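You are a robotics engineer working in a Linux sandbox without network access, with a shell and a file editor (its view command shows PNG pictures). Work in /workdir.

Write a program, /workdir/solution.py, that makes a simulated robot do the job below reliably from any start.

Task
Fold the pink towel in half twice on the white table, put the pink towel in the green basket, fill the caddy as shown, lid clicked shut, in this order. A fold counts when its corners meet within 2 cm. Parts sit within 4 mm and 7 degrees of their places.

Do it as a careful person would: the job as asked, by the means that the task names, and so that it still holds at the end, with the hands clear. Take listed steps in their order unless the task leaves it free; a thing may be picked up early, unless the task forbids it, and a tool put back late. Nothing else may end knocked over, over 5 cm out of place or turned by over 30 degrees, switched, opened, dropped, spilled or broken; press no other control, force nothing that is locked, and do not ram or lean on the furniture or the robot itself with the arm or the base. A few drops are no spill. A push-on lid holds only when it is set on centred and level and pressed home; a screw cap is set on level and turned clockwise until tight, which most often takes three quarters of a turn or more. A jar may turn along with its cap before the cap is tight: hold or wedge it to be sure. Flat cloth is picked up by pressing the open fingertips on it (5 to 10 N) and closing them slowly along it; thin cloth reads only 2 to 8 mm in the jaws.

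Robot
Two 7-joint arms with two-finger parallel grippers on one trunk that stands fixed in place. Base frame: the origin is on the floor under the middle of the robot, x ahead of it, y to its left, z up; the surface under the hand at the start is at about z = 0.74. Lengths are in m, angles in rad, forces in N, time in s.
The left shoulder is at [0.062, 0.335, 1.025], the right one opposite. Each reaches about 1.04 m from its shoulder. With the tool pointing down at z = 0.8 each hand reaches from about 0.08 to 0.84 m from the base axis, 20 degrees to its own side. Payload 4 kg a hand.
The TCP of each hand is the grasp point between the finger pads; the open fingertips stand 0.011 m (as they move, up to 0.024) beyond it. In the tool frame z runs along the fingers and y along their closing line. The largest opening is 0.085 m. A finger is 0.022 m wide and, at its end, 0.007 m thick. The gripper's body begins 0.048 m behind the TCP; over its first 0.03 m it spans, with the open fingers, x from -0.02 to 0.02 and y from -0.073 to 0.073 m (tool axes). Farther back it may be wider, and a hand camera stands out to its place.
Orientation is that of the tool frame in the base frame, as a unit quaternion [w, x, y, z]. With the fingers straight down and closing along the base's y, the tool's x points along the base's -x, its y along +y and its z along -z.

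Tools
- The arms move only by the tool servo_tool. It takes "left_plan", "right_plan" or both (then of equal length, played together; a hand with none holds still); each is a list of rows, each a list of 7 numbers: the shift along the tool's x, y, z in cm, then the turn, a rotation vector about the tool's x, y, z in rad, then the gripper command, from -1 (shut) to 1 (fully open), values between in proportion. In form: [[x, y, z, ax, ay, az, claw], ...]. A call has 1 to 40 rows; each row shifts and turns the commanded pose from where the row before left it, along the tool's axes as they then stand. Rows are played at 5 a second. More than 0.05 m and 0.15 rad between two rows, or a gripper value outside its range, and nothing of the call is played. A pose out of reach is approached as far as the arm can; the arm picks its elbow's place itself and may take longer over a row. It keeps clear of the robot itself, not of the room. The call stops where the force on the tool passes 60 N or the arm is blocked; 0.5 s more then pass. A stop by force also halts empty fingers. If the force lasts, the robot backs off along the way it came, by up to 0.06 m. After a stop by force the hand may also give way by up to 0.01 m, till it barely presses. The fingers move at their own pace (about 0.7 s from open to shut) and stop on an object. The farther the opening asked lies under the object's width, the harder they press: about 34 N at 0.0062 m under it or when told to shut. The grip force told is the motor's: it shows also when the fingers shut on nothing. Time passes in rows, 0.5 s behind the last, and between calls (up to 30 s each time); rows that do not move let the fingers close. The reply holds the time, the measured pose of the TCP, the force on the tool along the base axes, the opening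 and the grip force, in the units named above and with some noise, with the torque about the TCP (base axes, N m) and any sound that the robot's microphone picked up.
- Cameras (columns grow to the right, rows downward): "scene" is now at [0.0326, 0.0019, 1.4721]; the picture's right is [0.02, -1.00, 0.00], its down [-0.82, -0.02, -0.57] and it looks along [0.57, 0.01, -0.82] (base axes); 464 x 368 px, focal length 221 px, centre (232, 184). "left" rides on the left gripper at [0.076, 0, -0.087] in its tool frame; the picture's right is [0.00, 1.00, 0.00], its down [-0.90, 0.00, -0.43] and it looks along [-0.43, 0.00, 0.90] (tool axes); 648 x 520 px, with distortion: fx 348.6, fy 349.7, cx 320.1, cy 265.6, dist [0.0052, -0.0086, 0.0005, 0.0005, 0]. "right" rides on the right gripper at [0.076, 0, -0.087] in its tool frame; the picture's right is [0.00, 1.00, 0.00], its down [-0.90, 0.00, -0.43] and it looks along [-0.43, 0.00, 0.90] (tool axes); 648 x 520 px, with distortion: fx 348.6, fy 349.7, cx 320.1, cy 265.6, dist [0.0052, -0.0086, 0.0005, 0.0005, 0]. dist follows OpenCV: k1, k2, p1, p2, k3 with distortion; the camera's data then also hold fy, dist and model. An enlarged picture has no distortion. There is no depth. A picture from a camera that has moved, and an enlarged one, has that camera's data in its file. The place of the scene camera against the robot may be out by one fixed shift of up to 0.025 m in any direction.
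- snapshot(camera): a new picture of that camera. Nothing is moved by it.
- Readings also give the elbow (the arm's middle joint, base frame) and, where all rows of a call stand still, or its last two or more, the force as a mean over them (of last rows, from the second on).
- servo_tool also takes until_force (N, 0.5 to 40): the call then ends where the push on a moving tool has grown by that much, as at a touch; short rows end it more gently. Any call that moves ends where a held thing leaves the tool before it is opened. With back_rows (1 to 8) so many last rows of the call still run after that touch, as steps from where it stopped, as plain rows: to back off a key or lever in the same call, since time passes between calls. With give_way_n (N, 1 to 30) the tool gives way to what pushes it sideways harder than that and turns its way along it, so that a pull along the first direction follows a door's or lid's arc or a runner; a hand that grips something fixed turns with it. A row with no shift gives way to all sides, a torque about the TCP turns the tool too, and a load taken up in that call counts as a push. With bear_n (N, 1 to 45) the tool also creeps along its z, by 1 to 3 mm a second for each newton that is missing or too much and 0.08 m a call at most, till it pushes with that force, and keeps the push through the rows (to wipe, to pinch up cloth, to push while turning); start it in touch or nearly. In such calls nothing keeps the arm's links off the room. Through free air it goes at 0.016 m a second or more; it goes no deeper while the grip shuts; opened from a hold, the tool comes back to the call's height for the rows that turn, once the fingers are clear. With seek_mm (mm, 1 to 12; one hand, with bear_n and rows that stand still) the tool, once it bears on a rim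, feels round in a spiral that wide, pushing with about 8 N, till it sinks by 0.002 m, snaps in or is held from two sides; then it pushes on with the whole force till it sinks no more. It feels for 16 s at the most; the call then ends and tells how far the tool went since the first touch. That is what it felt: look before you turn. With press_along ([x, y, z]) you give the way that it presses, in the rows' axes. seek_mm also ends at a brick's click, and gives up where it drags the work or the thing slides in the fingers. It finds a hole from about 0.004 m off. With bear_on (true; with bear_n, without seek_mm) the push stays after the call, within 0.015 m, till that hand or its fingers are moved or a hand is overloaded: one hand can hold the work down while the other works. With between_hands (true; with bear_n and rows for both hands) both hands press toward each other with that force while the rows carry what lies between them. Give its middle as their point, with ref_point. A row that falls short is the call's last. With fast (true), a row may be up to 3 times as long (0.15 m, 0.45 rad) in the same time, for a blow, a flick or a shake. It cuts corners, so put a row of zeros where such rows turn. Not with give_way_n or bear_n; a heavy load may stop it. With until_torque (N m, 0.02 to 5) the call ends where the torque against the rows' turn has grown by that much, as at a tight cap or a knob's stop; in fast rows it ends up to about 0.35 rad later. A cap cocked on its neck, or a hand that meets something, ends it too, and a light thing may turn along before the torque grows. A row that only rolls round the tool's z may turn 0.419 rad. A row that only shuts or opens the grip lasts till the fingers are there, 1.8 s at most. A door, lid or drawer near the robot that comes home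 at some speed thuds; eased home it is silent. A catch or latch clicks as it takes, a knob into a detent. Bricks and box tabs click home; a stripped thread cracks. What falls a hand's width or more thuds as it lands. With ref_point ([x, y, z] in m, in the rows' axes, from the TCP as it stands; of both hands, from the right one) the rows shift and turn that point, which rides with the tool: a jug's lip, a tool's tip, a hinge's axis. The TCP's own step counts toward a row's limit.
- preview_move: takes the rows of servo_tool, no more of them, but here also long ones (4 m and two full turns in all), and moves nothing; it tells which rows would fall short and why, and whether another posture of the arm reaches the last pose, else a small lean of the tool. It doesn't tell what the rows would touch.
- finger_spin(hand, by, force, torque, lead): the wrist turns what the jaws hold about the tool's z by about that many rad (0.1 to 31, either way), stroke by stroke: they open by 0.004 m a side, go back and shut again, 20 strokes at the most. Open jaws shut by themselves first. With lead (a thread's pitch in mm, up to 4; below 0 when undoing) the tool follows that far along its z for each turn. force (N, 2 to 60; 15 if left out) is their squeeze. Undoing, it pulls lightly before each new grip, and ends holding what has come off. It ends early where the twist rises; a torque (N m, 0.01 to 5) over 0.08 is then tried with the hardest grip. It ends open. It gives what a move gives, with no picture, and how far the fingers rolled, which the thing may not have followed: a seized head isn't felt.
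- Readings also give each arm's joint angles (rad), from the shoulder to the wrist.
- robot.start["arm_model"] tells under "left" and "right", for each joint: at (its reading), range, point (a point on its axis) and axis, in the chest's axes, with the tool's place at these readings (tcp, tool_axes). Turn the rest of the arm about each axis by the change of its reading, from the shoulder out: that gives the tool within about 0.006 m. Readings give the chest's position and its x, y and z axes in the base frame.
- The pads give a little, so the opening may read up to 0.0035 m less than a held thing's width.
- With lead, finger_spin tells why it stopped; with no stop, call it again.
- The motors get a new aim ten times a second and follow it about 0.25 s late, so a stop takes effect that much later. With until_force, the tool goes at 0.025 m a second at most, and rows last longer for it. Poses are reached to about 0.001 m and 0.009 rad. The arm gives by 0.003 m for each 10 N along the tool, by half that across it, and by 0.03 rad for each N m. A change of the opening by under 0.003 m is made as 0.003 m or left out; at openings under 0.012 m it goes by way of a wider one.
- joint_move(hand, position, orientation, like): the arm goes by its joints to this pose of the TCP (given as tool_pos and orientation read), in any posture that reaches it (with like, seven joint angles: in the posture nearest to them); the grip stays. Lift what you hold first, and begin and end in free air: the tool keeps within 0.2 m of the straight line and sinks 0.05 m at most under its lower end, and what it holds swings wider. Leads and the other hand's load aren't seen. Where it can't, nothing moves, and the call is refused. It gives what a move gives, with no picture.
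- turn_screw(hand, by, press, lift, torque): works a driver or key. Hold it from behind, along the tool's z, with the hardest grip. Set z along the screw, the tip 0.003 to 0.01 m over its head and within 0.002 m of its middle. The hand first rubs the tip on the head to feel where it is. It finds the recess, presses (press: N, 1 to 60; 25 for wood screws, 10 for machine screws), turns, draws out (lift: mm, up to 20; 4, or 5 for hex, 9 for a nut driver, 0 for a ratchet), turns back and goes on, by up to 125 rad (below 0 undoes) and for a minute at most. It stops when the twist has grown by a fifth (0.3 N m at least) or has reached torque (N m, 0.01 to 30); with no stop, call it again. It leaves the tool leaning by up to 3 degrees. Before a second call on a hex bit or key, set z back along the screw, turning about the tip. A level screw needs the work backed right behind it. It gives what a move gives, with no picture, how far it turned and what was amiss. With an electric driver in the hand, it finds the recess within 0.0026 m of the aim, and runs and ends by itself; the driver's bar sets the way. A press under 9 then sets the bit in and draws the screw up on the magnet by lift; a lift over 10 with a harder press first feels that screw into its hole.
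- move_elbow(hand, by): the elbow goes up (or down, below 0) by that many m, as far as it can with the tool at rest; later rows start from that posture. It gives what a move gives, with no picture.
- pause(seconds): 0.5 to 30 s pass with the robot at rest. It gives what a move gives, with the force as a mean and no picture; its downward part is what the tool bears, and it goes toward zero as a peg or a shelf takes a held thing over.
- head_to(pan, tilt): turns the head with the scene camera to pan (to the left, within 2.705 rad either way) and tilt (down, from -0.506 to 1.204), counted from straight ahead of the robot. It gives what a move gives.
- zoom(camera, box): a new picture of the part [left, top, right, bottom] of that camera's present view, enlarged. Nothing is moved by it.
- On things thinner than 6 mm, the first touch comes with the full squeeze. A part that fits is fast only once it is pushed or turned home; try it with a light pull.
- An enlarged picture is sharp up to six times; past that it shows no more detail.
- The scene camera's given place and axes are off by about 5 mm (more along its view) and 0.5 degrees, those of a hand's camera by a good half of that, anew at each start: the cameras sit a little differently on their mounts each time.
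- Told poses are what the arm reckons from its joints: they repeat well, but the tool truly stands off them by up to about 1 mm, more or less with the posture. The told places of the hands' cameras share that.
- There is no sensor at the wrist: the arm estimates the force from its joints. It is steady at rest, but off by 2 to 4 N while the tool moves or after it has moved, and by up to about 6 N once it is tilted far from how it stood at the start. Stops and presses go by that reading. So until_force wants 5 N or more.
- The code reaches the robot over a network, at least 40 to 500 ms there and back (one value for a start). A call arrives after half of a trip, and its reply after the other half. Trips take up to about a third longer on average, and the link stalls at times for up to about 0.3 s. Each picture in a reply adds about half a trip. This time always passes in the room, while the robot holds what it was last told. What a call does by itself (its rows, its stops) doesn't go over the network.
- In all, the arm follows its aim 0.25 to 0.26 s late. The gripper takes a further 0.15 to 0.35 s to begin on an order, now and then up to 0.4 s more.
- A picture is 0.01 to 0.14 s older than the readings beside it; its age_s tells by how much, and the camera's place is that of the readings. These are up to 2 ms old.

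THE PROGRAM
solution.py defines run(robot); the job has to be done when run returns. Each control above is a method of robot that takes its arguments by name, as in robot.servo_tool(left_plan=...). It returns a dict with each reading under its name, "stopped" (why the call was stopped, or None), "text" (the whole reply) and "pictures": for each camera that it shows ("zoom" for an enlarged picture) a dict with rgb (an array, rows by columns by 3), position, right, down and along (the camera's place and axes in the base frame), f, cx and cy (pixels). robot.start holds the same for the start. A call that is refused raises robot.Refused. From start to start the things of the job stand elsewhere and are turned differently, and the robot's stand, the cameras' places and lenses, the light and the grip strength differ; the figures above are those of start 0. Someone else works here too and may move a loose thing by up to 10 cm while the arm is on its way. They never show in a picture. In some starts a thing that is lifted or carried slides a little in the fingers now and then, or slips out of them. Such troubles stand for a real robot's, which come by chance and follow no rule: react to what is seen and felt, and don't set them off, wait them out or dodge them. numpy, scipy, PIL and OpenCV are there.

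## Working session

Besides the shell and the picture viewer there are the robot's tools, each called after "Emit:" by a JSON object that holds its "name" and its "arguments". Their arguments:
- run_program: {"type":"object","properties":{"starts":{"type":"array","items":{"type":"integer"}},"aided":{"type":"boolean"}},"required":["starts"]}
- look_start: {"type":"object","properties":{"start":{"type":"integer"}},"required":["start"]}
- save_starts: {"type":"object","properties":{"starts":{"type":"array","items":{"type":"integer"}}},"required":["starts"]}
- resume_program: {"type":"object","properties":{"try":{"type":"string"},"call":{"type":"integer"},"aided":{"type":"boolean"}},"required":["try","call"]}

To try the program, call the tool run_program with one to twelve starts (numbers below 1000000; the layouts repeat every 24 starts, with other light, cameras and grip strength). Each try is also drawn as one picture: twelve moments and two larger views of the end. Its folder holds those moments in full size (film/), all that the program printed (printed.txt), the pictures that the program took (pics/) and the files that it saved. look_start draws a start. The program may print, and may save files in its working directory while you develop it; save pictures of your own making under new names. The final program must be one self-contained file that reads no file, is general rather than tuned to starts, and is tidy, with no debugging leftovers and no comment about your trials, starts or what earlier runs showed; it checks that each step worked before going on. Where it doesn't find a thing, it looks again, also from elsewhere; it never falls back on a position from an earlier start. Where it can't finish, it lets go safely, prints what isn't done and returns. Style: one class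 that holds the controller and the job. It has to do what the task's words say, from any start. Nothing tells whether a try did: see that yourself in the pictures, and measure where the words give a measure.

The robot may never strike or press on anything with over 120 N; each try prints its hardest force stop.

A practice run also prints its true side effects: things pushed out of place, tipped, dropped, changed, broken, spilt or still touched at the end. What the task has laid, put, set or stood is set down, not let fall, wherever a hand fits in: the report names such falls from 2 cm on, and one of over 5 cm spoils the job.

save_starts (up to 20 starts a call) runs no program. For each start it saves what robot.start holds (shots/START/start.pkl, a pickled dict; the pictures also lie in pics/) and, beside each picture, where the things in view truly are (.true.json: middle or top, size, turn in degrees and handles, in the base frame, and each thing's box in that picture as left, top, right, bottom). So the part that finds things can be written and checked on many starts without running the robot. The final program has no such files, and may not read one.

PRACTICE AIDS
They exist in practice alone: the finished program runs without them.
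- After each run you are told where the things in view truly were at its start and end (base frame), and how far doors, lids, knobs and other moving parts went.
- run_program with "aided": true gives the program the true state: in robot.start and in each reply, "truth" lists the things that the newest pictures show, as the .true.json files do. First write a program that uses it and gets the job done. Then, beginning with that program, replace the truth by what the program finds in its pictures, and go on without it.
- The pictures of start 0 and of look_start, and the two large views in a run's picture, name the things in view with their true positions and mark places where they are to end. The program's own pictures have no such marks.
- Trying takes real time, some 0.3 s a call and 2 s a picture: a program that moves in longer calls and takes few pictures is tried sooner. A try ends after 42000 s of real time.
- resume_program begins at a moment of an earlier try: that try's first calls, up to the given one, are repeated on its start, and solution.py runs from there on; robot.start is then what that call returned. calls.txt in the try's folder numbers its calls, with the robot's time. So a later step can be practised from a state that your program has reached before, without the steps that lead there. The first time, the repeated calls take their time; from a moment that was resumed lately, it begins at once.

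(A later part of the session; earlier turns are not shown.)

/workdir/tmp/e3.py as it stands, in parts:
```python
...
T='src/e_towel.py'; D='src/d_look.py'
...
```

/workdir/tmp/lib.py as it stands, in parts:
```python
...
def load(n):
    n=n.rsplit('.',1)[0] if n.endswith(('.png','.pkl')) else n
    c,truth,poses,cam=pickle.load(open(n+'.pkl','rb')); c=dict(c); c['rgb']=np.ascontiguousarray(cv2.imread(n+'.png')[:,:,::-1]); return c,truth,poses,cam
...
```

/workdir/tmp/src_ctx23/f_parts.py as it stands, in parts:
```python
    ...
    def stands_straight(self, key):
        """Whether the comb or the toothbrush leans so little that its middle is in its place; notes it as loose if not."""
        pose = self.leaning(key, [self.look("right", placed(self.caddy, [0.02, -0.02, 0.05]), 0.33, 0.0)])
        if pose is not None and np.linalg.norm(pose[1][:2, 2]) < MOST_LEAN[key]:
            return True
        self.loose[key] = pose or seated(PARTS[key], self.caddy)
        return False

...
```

View /workdir/tmp/m.png

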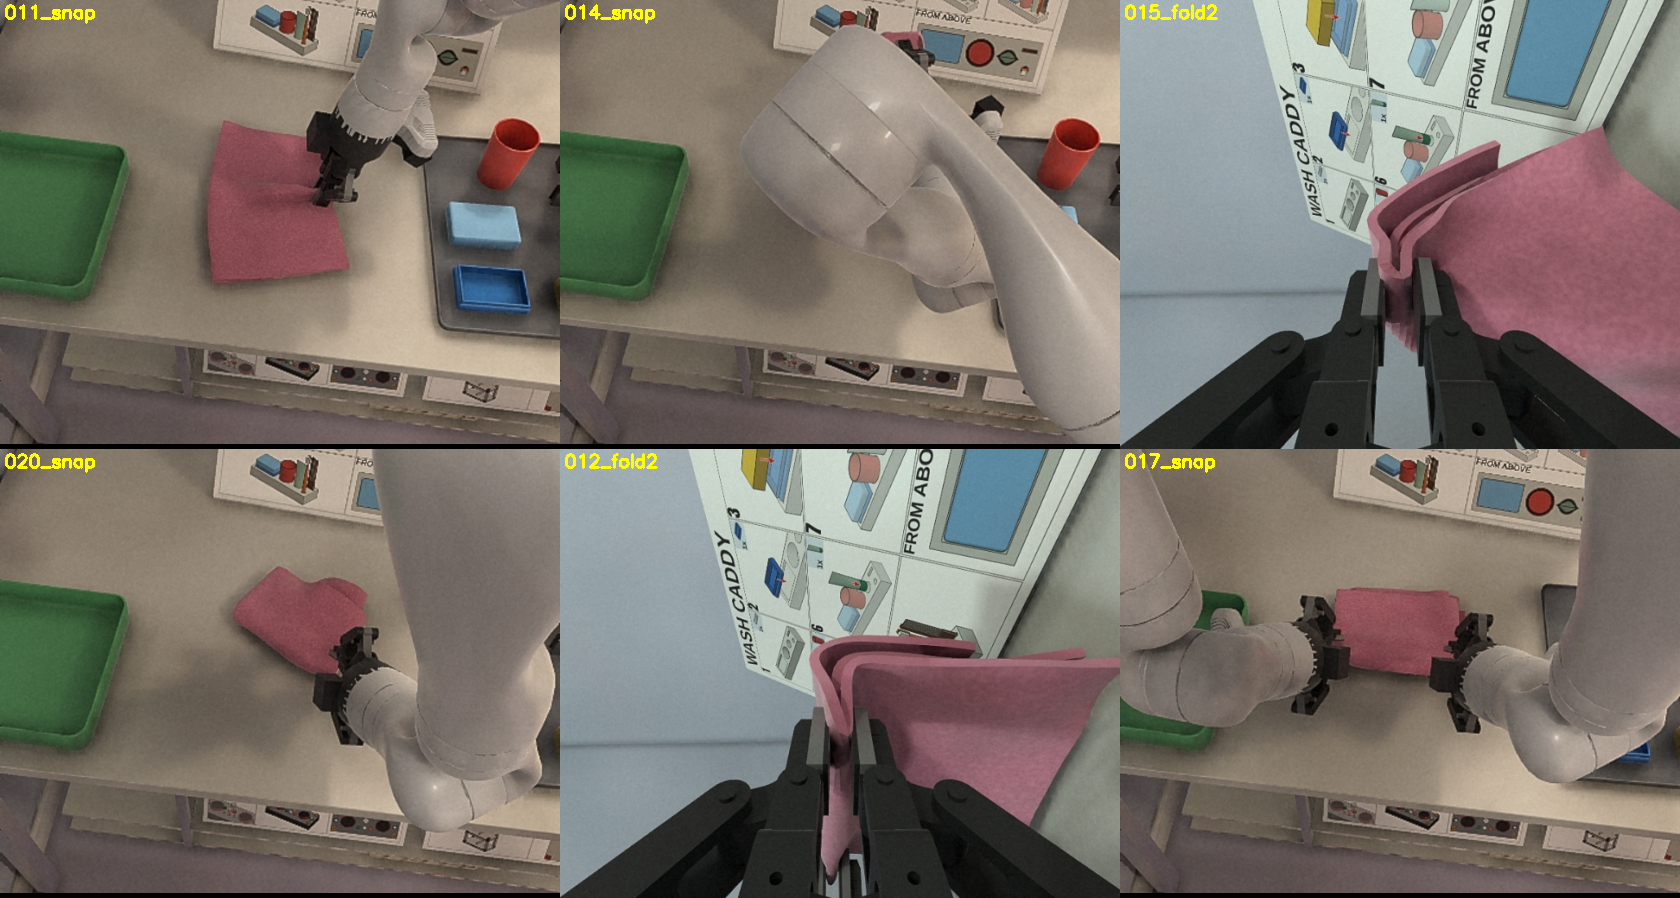

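```bash
cd /workdir; for s in 1 7 8 11 14; do echo == $s; grep -E "check_seat|measure_caddy|!!" runs/079_start$s/log.txt | tail -9 | cut -c1-150; done; python3 - <<'EOF'
import pickle,glob,math,numpy as np
for d in sorted(glob.glob('runs/079_*')+glob.glob('runs/077_*')):
    fs=sorted(glob.glob(d+'/my/*stands_straight.pkl'))
    for f in fs:
        p,t,_,_=pickle.load(open(f,'rb')); T={x['name']:x for x in t if 'centre' in x}
        c=T.get('wash caddy'); 
        if not c: continue
        y=math.radians(c['yaw']); out=[]
        if math.sin(y)>0: y+=math.pi
        R=np.array([[math.cos(y),math.sin(y)],[-math.sin(y),math.cos(y)]])
        for n,pl in (('wooden comb',(.103,.020)),('orange toothbrush',(.1033,-.018))):
            if n in T:
                e=(R@(np.array(T[n]['centre'][:2])-c['centre'][:2])-pl)*1000
                if np.abs(e).max()<30: out.append('%s %s tilt %s'%(n[-5:],e.round(1),T[n].get('tilt')))
        print(f[5:-20],c['centre'],c['yaw'],out)
EOF
```

```text
== 1
[143 403s r2308]  !! rectangle RuntimeError('the towel does not lie as an even rectangle')
[329 895s r5082]  measure_caddy err[-0.5 -0.4 0] yaw-0 tilt0.0/0 [0.1909 -1.766 0.4814 1.432 2.114 0.4174]
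[378 977s r5385]   check_seat dish err[-1.7 -0.4 -0.2] yaw-0 tilt0.0/0
[423 1050s r5615]   check_seat soap err[-0.6 0.5 0.5] yaw-0 tilt0.0/0
[454 1097s r5794]   check_seat lid err[-1.4 0.3 -0.5] yaw-0 tilt0.0/0
[490 1161s r6017]   check_seat mug err[-1.5 0.6 -0] yaw-26 tilt0.0/0
[519 1211s r6189]   check_seat tube err[0.3 -0.7 -0] yaw-0 tilt0.0/0
[553 1266s r6393]   check_seat comb err[-4 -1.2 0] yaw-0 tilt0.0/2
[584 1317s r6568]   check_seat brush err[0.6 0.1 0] yaw-0 tilt0.0/0
== 7
[177 481s r2511]  !! check_corners RuntimeError('its corners do not meet')
[353 977s r5651]  measure_caddy err[0.2 -0.1 0] yaw-0 tilt0.0/0 [1.831 1.336 1.389 -1.522 0.619 -0.0653]
[387 1040s r5869]   check_seat dish err[-0 0.4 -0.2] yaw-0 tilt0.0/0
[418 1090s r6045]   check_seat soap err[-0 -0.7 0.5] yaw-0 tilt0.0/0
[449 1147s r6260]   check_seat lid err[-1.1 0.5 -0.5] yaw-0 tilt0.0/0
[486 1211s r6487]   check_seat mug err[0.2 -0.2 -0] yaw-1 tilt0.0/0
[515 1261s r6682]   check_seat tube err[-0.8 0.4 -0] yaw-0 tilt0.0/0
[550 1323s r6966]   check_seat comb err[-2.5 -0.1 0] yaw-0 tilt0.0/2
[581 1378s r7202]   check_seat brush err[2 -0.4 0] yaw1 tilt0.0/0
== 8
[416 1010s r5906]  measure_caddy err[-0.1 -0.4 0] yaw0 tilt0.0/0 [1.132 -2.758 -3.216 -0.5493 -1.389 -0.1806]
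[450 1064s r6108]   check_seat dish err[-2.1 0.9 -0.2] yaw0 tilt0.0/0
[468 1092s r6191]   !! pick RuntimeError('the soap did not stay between the fingers')
[499 1136s r6342]   check_seat soap err[-1.9 -0.3 0.5] yaw0 tilt0.0/0
[530 1178s r6507]   check_seat lid err[-1.9 0.6 -0.5] yaw0 tilt0.0/0
[567 1233s r6711]   check_seat mug err[-2 -0.3 0] yaw-42 tilt0.0/0
[596 1276s r6911]   check_seat tube err[0.5 0.3 0] yaw1 tilt0.0/0
[630 1325s r7141]   check_seat comb err[-2.9 -0.4 0] yaw0 tilt0.0/2
[661 1374s r7360]   check_seat brush err[1.6 0.1 0] yaw0 tilt0.0/0
== 11
[141 396s r2141]  !! rectangle RuntimeError('the towel does not lie as an even rectangle')
[338 929s r5323]  measure_caddy err[-0.7 0.3 0] yaw-0 tilt0.0/0 [3.639 1.959 -0.7977 3.834 -0.9946 -0.1429]
[372 992s r5523]   check_seat dish err[-0.8 0.2 -0.2] yaw1 tilt0.0/0
[403 1039s r5697]   check_seat soap err[-0.7 0.6 0.5] yaw-0 tilt0.0/0
[434 1090s r5887]   check_seat lid err[-0.7 1.2 -0.5] yaw-0 tilt0.0/0
[471 1159s r6118]   check_seat mug err[-1 1.3 0] yaw-8 tilt0.0/0
[500 1209s r6310]   check_seat tube err[-1 0 0] yaw-0 tilt0.0/0
[534 1268s r6517]   check_seat comb err[-2.3 -0.8 0] yaw0 tilt0.0/2
[565 1324s r6720]   check_seat brush err[2.2 0.8 0] yaw0 tilt0.0/0
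== 14
[153 411s r2055]  !! rectangle RuntimeError('the towel does not lie as an even rectangle')
[406 1083s r6463]  measure_caddy err[-0.1 0.5 0] yaw0 tilt0.0/0 [1.14 -0.415 4.615 1.818 -0.2899 -0.1192]
[440 1139s r6643]   check_seat dish err[-1.2 1.5 -0.2] yaw0 tilt0.0/0
[471 1184s r6838]   check_seat soap err[0.1 1.5 0.5] yaw0 tilt0.0/0
[502 1230s r7044]   check_seat lid err[-1.1 0.7 -0.5] yaw0 tilt0.0/0
[539 1292s r7303]   check_seat mug err[0.1 0.6 0] yaw-3 tilt0.0/0
[568 1340s r7485]   check_seat tube err[0.1 -0.8 -0] yaw-0 tilt0.0/0
[603 1394s r7694]   check_seat comb err[-3.5 -0.3 0] yaw0 tilt0.0/2
[634 1440s r7838]   check_seat brush err[1 -0.6 0] yaw0 tilt0.0/0
077_start13/my/295 [0.479, -0.586, 0.758] -90.0 [' comb [-0.  2.] tilt 2']
077_start13/my/326 [0.479, -0.586, 0.758] -90.0 [' comb [-0.  2.] tilt 2', 'brush [-0.3 -5. ] tilt 0']
077_start13/my/328 [0.479, -0.586, 0.758] -90.0 [' comb [-0.  2.] tilt 2', 'brush [-0.3 -5. ] tilt 0']
077_start19/my/250 [0.415, -0.644, 0.758] -90.0 [' comb [-1.  3.] tilt 2']
077_start19/my/281 [0.415, -0.644, 0.758] -90.0 [' comb [-1.  3.] tilt 2', 'brush [-0.3 -4. ] tilt 0']
077_start19/my/283 [0.415, -0.644, 0.758] -90.0 [' comb [-1.  3.] tilt 2', 'brush [-0.3 -4. ] tilt 0']
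077_start22/my/456 [0.495, -0.696, 0.758] -90.0 [' comb [1. 3.] tilt 2']
077_start22/my/487 [0.495, -0.696, 0.758] -90.0 [' comb [1. 3.] tilt 2', 'brush [-0.3 -4. ] tilt 0']
077_start22/my/489 [0.495, -0.696, 0.758] -90.0 [' comb [1. 3.] tilt 2', 'brush [-0.3 -4. ] tilt 0']
077_start43/my/322 [0.414, -0.645, 0.758] -90.0 [' comb [-0.  3.] tilt 2']
077_start43/my/353 [0.414, -0.645, 0.758] -90.0 [' comb [-0.  3.] tilt 2', 'brush [ 0.7 -4. ] tilt 0']
077_start43/my/355 [0.414, -0.645, 0.758] -90.0 [' comb [-0.  3.] tilt 2', 'brush [ 0.7 -4. ] tilt 0']
077_start5/my/274 [0.411, -0.619, 0.758] -90.0 [' comb [-1.  3.] tilt 3']
077_start5/my/305 [0.411, -0.619, 0.758] -90.0 [' comb [-1.  3.] tilt 3', 'brush [-0.3 -5. ] tilt 0']
077_start5/my/307 [0.411, -0.619, 0.758] -90.0 [' comb [-1.  3.] tilt 3', 'brush [-0.3 -5. ] tilt 0']
```

```bash
cd /workdir && grep -vE "TOWEL|seen_anew" runs/079_start10/log.txt | sed -n '30,400p' | grep -E "lift_towel|lift_by|hang_anew|opposite_corner|trail|upper_corner|near_corners|take_corners|!!|## |spread_out|hang_and_lay" | cut -c1-190
```

```text
[66 133s r384]    take_corners gaps (0.0048) bite (0.02) shift [-0.0184 -0.0042]
[88 182s r751]  opposite_corner
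[91 187s r801]   trail 0.405 true [0.022 0.207 0.242 0.356]
[91 187s r801]  spread_out <tip=[0.4734 0.0456] inward=[0.1468 0.9892] angle=1.664 flaw=0.0004517>
[99 208s r975]   take_corners gaps (0.0044) bite (0.016) shift [-0.0207 -0.0074]
[102 215s r1041]   upper_corner (right <tip=[0.4535 0.203] inward=[0.9827 -0.1854] angle=1.572 flaw=0.0001853>)
[113 243s r1251]   take_corners gaps (0.006) bite (0.016) shift [-0.0216 -0.0106]
[113 243s r1251]   hang_and_lay
[115 251s r1316]    near_corners (<tip=[0.4095 0.2383] inward=[0.652 -0.7582] angle=1.595 flaw=0.0003662> <tip=[0.3999 -0.0268] inward=[0.7047 0.7095] angle=1.568 flaw=0.0004087>)
[129 290s r1498]  ## flat [0.332 0.239 0.754] [0.66 0.228 0.743] [0.656 -0.03 0.748] [0.321 -0.008 0.745]
[129 290s r1498]  ## parity 2 cycle 1 used 0.27
[129 290s r1498]  ## rect seen-true [-8 -5] [2 1] [2 1] [-1 -16] sides [338 258 338 258]
[136 322s r1649]   take_corners gaps (0.0044 0.006) bite (0 0) shift [-0.0216 -0.0106]
[157 380s r1896]  ## fold1 D-A [4 16 6] C-B [5 -4 12] AB 256
[157 380s r1896]  ## rect seen-true [5 3] [1 -13] [-4 -6] [1 -10] sides [261 175 261 175]
[164 407s r2020]   take_corners gaps (0.0088 0.0116) bite (0 0) shift [-0.0216 -0.0106]
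[175 437s r2188]  !! rectangle RuntimeError('the towel does not lie as an even rectangle')
[175 437s r2188]  ## fold2 gap 0.0852 A [64 -51 -169] A-D [11 0 -7]=11 B-C [45 27 0]=52 B-A [30 2 -10]=30 C-D [-4 -25 -17]=25 spread 52
[175 437s r2188]  hang_anew
[175 437s r2188]   lift_by <tip=[0.6313 0.0095] inward=[-0.7071 0.7071]> <> [0.5606 0.0802]
[189 464s r2363]    take_corners gaps (0.004) bite (0.064) shift [-0.0216 -0.0106]
[190 470s r2417]  opposite_corner
[192 476s r2455]   trail 0.405 true [0.034 0.206 0.218 0.349]
[195 482s r2486]   lift_towel [0.488 0.052]
[198 489s r2500]    lift_by <tip=[0.4915 0.0487] inward=[-0.2091 0.9779] angle=1.557 flaw=0.0003749> <> [0.4736 0.2452]
[205 512s r2615]     take_corners gaps (0.004) bite (0.02) shift [-0.0223 -0.0087]
[206 514s r2623]     !! carry RuntimeError('the towel slipped')
[206 514s r2623]    !! lift_by RuntimeError('the towel slipped')
[210 525s r2645]    lift_by <tip=[0.4725 0.305] inward=[0 -1]> <> [0.4725 0.245]
[223 551s r2799]     take_corners gaps (0.0052) bite (0.064) shift [-0.0223 -0.0087]
[227 560s r2876]   trail 0.405 true [0.172 0.179 0.183 0.187]
[230 569s r2945]   trail 0.2207 true [0.144 0.147 0.161 0.169]
[233 576s r2997]   lift_towel [0.44 0.052]
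[236 581s r3007]    lift_by <tip=[0.4498 0.0594] inward=[0.3445 0.9388] angle=1.894 flaw=0.001133> <> [0.4956 0.1573]
[243 598s r3099]     take_corners gaps (0.0072) bite (0.02) shift [-0.0216 -0.0068]
[247 612s r3242]   trail 0.405 true [0.012 0.024 0.206 0.233]
[251 621s r3330]   trail 0.2903 true [0.012 0.024 0.203 0.26]
[255 629s r3376]   lift_towel [0.493 0.001]
[258 634s r3387]    lift_by <tip=[0.5003 -0.0004] inward=[-0.5476 0.8368] angle=1.546 flaw=0.0002254> <> [0.4632 0.1703]
[265 646s r3451]     take_corners gaps (0.0076) bite (0.02) shift [-0.0223 -0.0067]
[268 658s r3588]   trail 0.405 true [0.066 0.123 0.234 0.299]
[271 665s r3637]   lift_towel [0.427 0.122]
[274 672s r3654]    lift_by <tip=[0.4296 0.1189] inward=[-0.1319 0.9913] angle=1.567 flaw=0.0002468> <> [0.4634 0.2853]
[281 690s r3735]     take_corners gaps (0.0036) bite (0.02) shift [-0.0216 -0.0068]
[285 705s r3863]   trail 0.405 true [0.022 0.196 0.237 0.361]
[285 705s r3863]  spread_out <tip=[0.4017 0.0461] inward=[0.398 0.9174] angle=1.58 flaw=0.000232>
[293 724s r4021]   take_corners gaps (0.0044) bite (0.016) shift [-0.0213 -0.0078]
[296 731s r4100]   upper_corner (left <tip=[0.4518 0.0834] inward=[0.987 0.1605] angle=1.708 flaw=0.0002115>)
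[308 758s r4371]   take_corners gaps (0.0044) bite (0.016) shift [-0.0211 -0.0088]
[308 758s r4371]   hang_and_lay
[310 765s r4472]    near_corners (<tip=[0.4197 0.251] inward=[0.6486 -0.7611] angle=1.602 flaw=0.0002913> <tip=[0.4036 -0.0125] inward=[0.7264 0.6873] angle=1.664 flaw=0.0003047>)
[322 794s r4731]  !! rectangle RuntimeError('the towel does not lie as an even rectangle')
[322 794s r4731]  ## flat [0.333 0.238 0.77] [0.595 0.216 0.743] [0.659 -0.012 0.749] [0.323 -0.001 0.743]
[322 794s r4731]  ## parity 0 cycle 2 used 0.84
[322 794s r4731]  hang_anew
[322 794s r4731]   lift_towel
[324 799s r4746]    lift_by <tip=[0.3188 -0.0025] inward=[0.7732 0.6342] angle=1.608 flaw=0.0003245> <> [0.4933 0.1105]
[331 819s r4914]     take_corners gaps (0.0068) bite (0.02) shift [-0.0206 -0.0078]
[332 827s r5007]  opposite_corner
[334 832s r5067]   trail 0.405 true [0.021 0.198 0.226 0.365]
[334 832s r5067]  spread_out <tip=[0.471 0.0341] inward=[-0.131 0.9914] angle=1.601 flaw=0.0001858>
[341 847s r5222]   take_corners gaps (0.0044) bite (0.016) shift [-0.0206 -0.0088]
[344 855s r5325]   upper_corner (left <tip=[0.4505 0.082] inward=[0.9861 0.1664] angle=1.691 flaw=0.0002142>)
[354 882s r5638]   take_corners gaps (0.0044) bite (0.016) shift [-0.0204 -0.0091]
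[354 882s r5638]   hang_and_lay
[356 890s r5749]    near_corners (<tip=[0.4202 0.2563] inward=[0.5952 -0.8036] angle=1.559 flaw=0.0002073> <tip=[0.3967 -0.0078] inward=[0.7503 0.6611] angle=1.592 flaw=0.0005341>)
[368 919s r5980]  !! rectangle RuntimeError('the towel does not lie as an even rectangle')
[368 919s r5980]  ## flat [0.34 0.241 0.769] [0.596 0.204 0.743] [0.661 -0.019 0.746] [0.326 0.001 0.745]
[368 919s r5980]  ## parity 2 cycle 3 used 1.07
```

```bash
cd /workdir; cat dev/build.sh; wc -l src/*; cat src/b2_things.py
```

```text
#!/bin/bash
cd /workdir; if [ $# -gt 0 ]; then (cat src/[a-y]*_*.py dev/dbg.py; echo "TAG='$(date +%s)'"; cat "$@") > solution.py; else cat src/*.py > solution.py; fi; python3 -m py_compile solution.py
    77 src/a_head.py
    23 src/b1_view.py
   153 src/b2_things.py
   299 src/b3_see.py
   140 src/b4_cloth.py
   193 src/c_motion.py
    96 src/d_look.py
   472 src/e_towel.py
   376 src/f_parts.py
    42 src/g_whole.py
     2 src/z_run.py
  1873 total
def loft(rings):
    """Points round a convex body, from rings of (height, half length, half width, corner radius)."""
    angles = np.radians([quarter + step for quarter in (0, 90, 180, 270) for step in (0, 15, 30, 45, 60, 75, 90)])
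    signs = np.repeat([[1, 1], [-1, 1], [-1, -1], [1, -1]], 7, axis=0)
    return np.vstack([np.column_stack([signs * [x - r, y - r] + r * np.column_stack([np.cos(angles), np.sin(angles)]),
                                       np.full(len(angles), z)]) for z, x, y, r in rings])


def rounded_box(x, y, height, r):
    edge = [(0, r), (0.3 * r, 0.3 * r), (r, 0)]
    return loft([(z, x - inset, y - inset, r - inset) for rise, inset in edge for z in (rise, height - rise)])


def skin(thing):
    """Points close together all round a thing."""
    return np.vstack([np.linspace(piece, np.roll(piece, -1, 0), 12).reshape(-1, 3) for piece in thing.pieces])


def toppled(part, radius, width):
    """A part that lies on its side, as a thing of its own; upright is the part's pose in that thing's frame."""
    upright = np.array([-0.055, 0, radius]), np.array([[0.0, 0, 1], [1, 0, 0], [0, 1, 0]])
    pieces = [piece @ upright[1].T + upright[0] for piece in (np.array(part.core), *part.pieces)]
    return SimpleNamespace(**{**vars(part), "core": pieces[0], "pieces": pieces[1:], "upright": upright, "turns": 1,
                              "sweep": 2 * math.pi, "grip": radius / 3, "width": width})


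def caddy_edges():
    """The edges of the caddy's top: points, the way from the top over the edge, and whether a hole lies there."""
    found = []
    for middle, half, hole in (((0, 0), CADDY[:2] / 2, 0), (PARTS["dish"].place, (0.0435, 0.0292), 0),
                               (PARTS["comb"].place, (0.0152, 0.0042), 1)):
        for side in (np.array([1, 0]), np.array([0, 1]), np.array([-1, 0]), np.array([0, -1])):
            length = abs(across(side) @ half) - 0.002
            for s in np.linspace(-length, length, int(length / (0.0015 if hole else 0.003)) + 1):
                found.append([*(middle + side * half + s * across(side)), CADDY[2], *(-side if hole else side), hole])
    for key, radius in (("mug", 0.0266), ("tube", 0.0162), ("brush", 0.0081)):
        for angle in np.linspace(0, 2 * math.pi, 14 + int(700 * radius), endpoint=False):
            found.append([*(PARTS[key].place + radius * way(angle)), CADDY[2], *-way(angle), 1])
    found = np.array(found)
    return found[:, :3], np.column_stack([found[:, 3:5], np.zeros(len(found))]), found[:, 5] > 0


# Colours: the range of hue (degrees) and of saturation.
COLOURS = {"blue": (205, 226, 0.50, 2), "light blue": (172, 217, 0.17, 0.52), "yellow": (38, 66, 0.24, 2),
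           "red": (-8, 10, 0.38, 2), "green": (95, 175, 0.22, 2), "brown": (7, 30, 0.22, 0.66),
           "orange": (14, 46, 0.36, 2), "pink": (-42, -7, 0.2, 0.7), "mint": (92, 178, 0.125, 2)}

# The parts in the leaflet's order, each in its own frame with the origin under its foot. pieces: convex bodies;
# core: points inside its coloured portion; cover: the share of its outline that has its colour; turns: the turns that
# leave it the same (0: all); sweep: the range of yaws in which it is looked for; place: where it goes in the caddy's
# frame; rim and seat: the heights over the table at which its foot goes in and comes to rest; grip: the height of the
# fingertips over its foot, and its width there; facing: the camera's heading against it; nestle: if it would keel over
# in its hole, the shift along the caddy's y and the turn about its x with which it is stood against the hole's side.
PARTS = {
    "dish": SimpleNamespace(
        name="soap dish", colour="blue", cover=1.0, turns=2, sweep=math.pi, place=np.array([-0.0717, 0.0]),
        rim=0.036, seat=0.030, grip=0.0085, width=0.056, facing=0.0, nestle=None,
        pieces=[np.vstack([rounded_box(0.0422, 0.0277, 0.0135, 0.003), loft([(0.0195, 0.0394, 0.0249, 0.001)])])],
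        core=[(x, y, 0.012) for x in (-0.036, -0.012, 0.012, 0.036) for y in (-0.022, 0, 0.022)]),
    "soap": SimpleNamespace(
        name="soap", colour="yellow", cover=1.0, turns=2, sweep=math.pi, place=np.array([-0.0717, 0.0]),
        rim=0.0495, seat=0.034, grip=0.0165, width=0.04, facing=0.0, nestle=None,
        pieces=[rounded_box(0.034, 0.02, 0.027, 0.006)],
        core=[(x, y, 0.018) for x in (-0.029, 0, 0.029) for y in (-0.016, 0, 0.016)]),
    "lid": SimpleNamespace(
        name="lid", colour="light blue", cover=1.0, turns=2, sweep=math.pi, place=np.array([-0.0717, 0.0]),
        rim=0.0495, seat=0.044, grip=0.005, width=0.056, facing=0.0, nestle=None,
        pieces=[rounded_box(0.0425, 0.028, 0.023, 0.0035)],
        core=[(x, y, 0.018) for x in (-0.037, -0.012, 0.012, 0.037) for y in (-0.023, 0, 0.023)]),
    "mug": SimpleNamespace(
        name="mug", colour="red", cover=1.0, turns=0, sweep=0.0, place=np.array([0.0092, 0.0]),
        rim=0.036, seat=0.006, grip=0.055, width=0.056, facing=0.0, nestle=None,
        pieces=[loft([(z, r, r, r) for z, r in ((0, 0.022), (0.003, 0.0245), (0.088, 0.0285))])],
        core=[(*(0.021 * way(k * math.pi / 3)), z) for k in range(6) for z in (0.012, 0.078)]),
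    "tube": SimpleNamespace(
        name="toothpaste", colour="mint", cover=0.36, turns=2, sweep=math.pi, place=np.array([0.0642, 0.0]),
        rim=0.036, seat=0.006, grip=0.092, width=0.011, facing=0.0, nestle=None,
        pieces=[loft([(0, 0.0135, 0.0118, 0.011), (0.002, 0.015, 0.0132, 0.0125), (0.022, 0.015, 0.0132, 0.0125),
                      (0.043, 0.016, 0.0122, 0.0122), (0.061, 0.0175, 0.0104, 0.0104), (0.124, 0.0225, 0.001, 0.001)])],
        core=[(*(0.011 * way(k * math.pi / 2)), z) for k in range(4) for z in (0.008, 0.052)]
        + [(x, 0, 0.121) for x in (-0.018, -0.006, 0.006, 0.018)]),
    "comb": SimpleNamespace(
        name="comb", colour="brown", cover=0.8, turns=1, sweep=math.pi, place=np.array([0.103, 0.020]),
        rim=0.036, seat=0.006, grip=0.117, width=0.006, facing=math.pi, nestle=(0.0015, -0.025),
        pieces=[rounded_box(0.014, 0.003, 0.15, 0.002)],
        core=[(x, 0, z) for x in (-0.01, 0, 0.01) for z in (0.045, 0.08, 0.11, 0.143)]),
    "brush": SimpleNamespace(
        name="toothbrush", colour="orange", cover=0.9, turns=1, sweep=0.0, place=np.array([0.1033, -0.018]),
        rim=0.036, seat=0.006, grip=0.146, width=0.011, facing=math.pi / 2, nestle=(-0.0032, -0.018),
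        pieces=[loft([(z, r, r, r) for z, r in ((0, 0.004), (0.004, 0.0065), (0.092, 0.0065), (0.126, 0.0028))]),
                loft([(z, 0.0028, 0.0028, 0.0028) for z in (0.126, 0.151)]),
                rounded_box(0.0054, 0.0028, 0.027, 0.002) + [0, 0, 0.151]],
        core=[(0, 0, z) for z in (0.05, 0.065, 0.08, 0.095, 0.11, 0.13, 0.145)]),
}
LYING = {"lying mug": toppled(PARTS["mug"], 0.026, 0.054), "lying tube": toppled(PARTS["tube"], 0.013, 0.034)}
THINGS = {**PARTS, **LYING, "caddy": SimpleNamespace(name="caddy", turns=2, grip=0.008, width=0.078, facing=0.0,
                                                     pieces=[rounded_box(0.124, 0.039, 0.036, 0.001)])}
TABLE_Z = 0.74
TRAY_Z = 0.744
TRAY = np.array([0.24, 0.30])
DISH_ON_TRAY = np.array([-0.054, -0.095])
RIM_Z = 0.78
CLOTH_Z = 0.744
TOWEL = np.array([0.338, 0.258])
CADDY = np.array([0.248, 0.078, 0.036])
CADDY_EDGES = caddy_edges()
MOST_LEAN = {"comb": 0.042, "brush": 0.033}

# Ways to take a corner of the towel: how far from its tip, with what opening and how leant the fingers come down,
# how deep and how hard, the height under which they have to get, how far they then ease off, the height at which its
# outline lies, and the range of the gap between the shut fingers.
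ACROSS = {"depth": 0.738, "force": 14, "ceiling": 0.77, "ease": 0.0, "level": CLOTH_Z, "gaps": (0.0013, 0.03),
          "leans": {"left": 0.15, "right": 0.15}}
GRABS = {name: SimpleNamespace(**{**ACROSS, **values}) for name, values in {
    "first": {"bite": 0.02, "width": 0.045, "depth": 0.7405, "leans": {"left": 0.0}},
    "top": {"bite": 0.06, "width": 0.036, "depth": 0.744, "force": 6, "ceiling": 0.82, "ease": 0.002,
            "gaps": (0.0013, 0.0062), "leans": {"left": 0.0}},
    "single": {"bite": 0.016, "width": 0.058},
    "one layer": {"bite": 0.0, "width": 0.045, "gaps": (0.002, 0.03)},
    "two layers": {"bite": 0.0, "width": 0.06, "gaps": (0.008, 0.03)},
    "stack": {"bite": 0.055, "width": 0.078, "ceiling": 0.79, "gaps": (0.013, 0.04), "leans": {"left": 0.0}}}.items()}
LANE_MARGINS = (0.042, 0.022)
LANE_DEPTH = 0.335
HELD_GAP = 0.0013
HANGING_LENGTH = 0.405
CLEAN_BITE = 0.025

# The towel's shapes: the size along x and y; the height of the outline; by what share of its area, and how far inward
# and outward, it may miss a rectangle; how much its near half, which the fingers may have creased, counts.
OPEN = SimpleNamespace(size=TOWEL, level=CLOTH_Z, slack=0.16, play=(-0.014, 0.028), near_weight=0.05)
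HALVED = SimpleNamespace(size=np.array([0.261, 0.175]), level=0.747, slack=0.12, play=(-0.014, 0.014), near_weight=1.0)
QUARTERED = SimpleNamespace(size=np.array([0.133, 0.175]), level=0.754, slack=0.18, play=(-0.018, 0.018), near_weight=1.0)

# The folds. aside: how far from the middle the hands pinch; lead: how far beyond the outline's middle; splay: how far
# the hands may lean apart; hanging: how far the halves hang down; leans: how the fingers point ahead on the way down;
# end: where in the lane the crease comes to lie.
FIRST_FOLD = SimpleNamespace(aside=0.085, grab=GRABS["one layer"], lead=-0.001, splay=0.4, hanging=0.155,
                             leans=(1.55, 1.55, 1.55, 1.3, 0.9, 0.7), end=0.08)
SECOND_FOLD = SimpleNamespace(aside=0.06, grab=GRABS["two layers"], lead=0.0035, splay=0.22, hanging=0.115,
                              leans=(1.55, 1.55, 1.5, 1.3, 1.0, 0.8), end=0.12)
LAYING = (1.48, 1.12), (1.42, 0.97), (0.97, 0.77), (0.58, 0.45), (0.2, 0.13), (0, 0)

# The folded towel's open corner: the height of its middle, the sides from which it is looked at (from its diagonal),
# how far apart its tips may lie, and how far apart the thickness of the layers keeps them at the least.
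STACK_Z = 0.755
GLANCES = (0.0, -0.35, -0.7)
CORNER_PLAY = 0.02
LEAST_SPREAD = 0.013

# The real time that the towel may take, and how far apart its corners may lie, on the table and in the basket, up to
# each share of that time: as it runs out, a fold is kept rather than done again.
TOWEL_TIME = 5600
DEMANDS = {0.45: (CORNER_PLAY, CORNER_PLAY), 0.8: (CORNER_PLAY, 0.03), 0.9: (0.03, 0.035), math.inf: (math.inf,) * 2}
```

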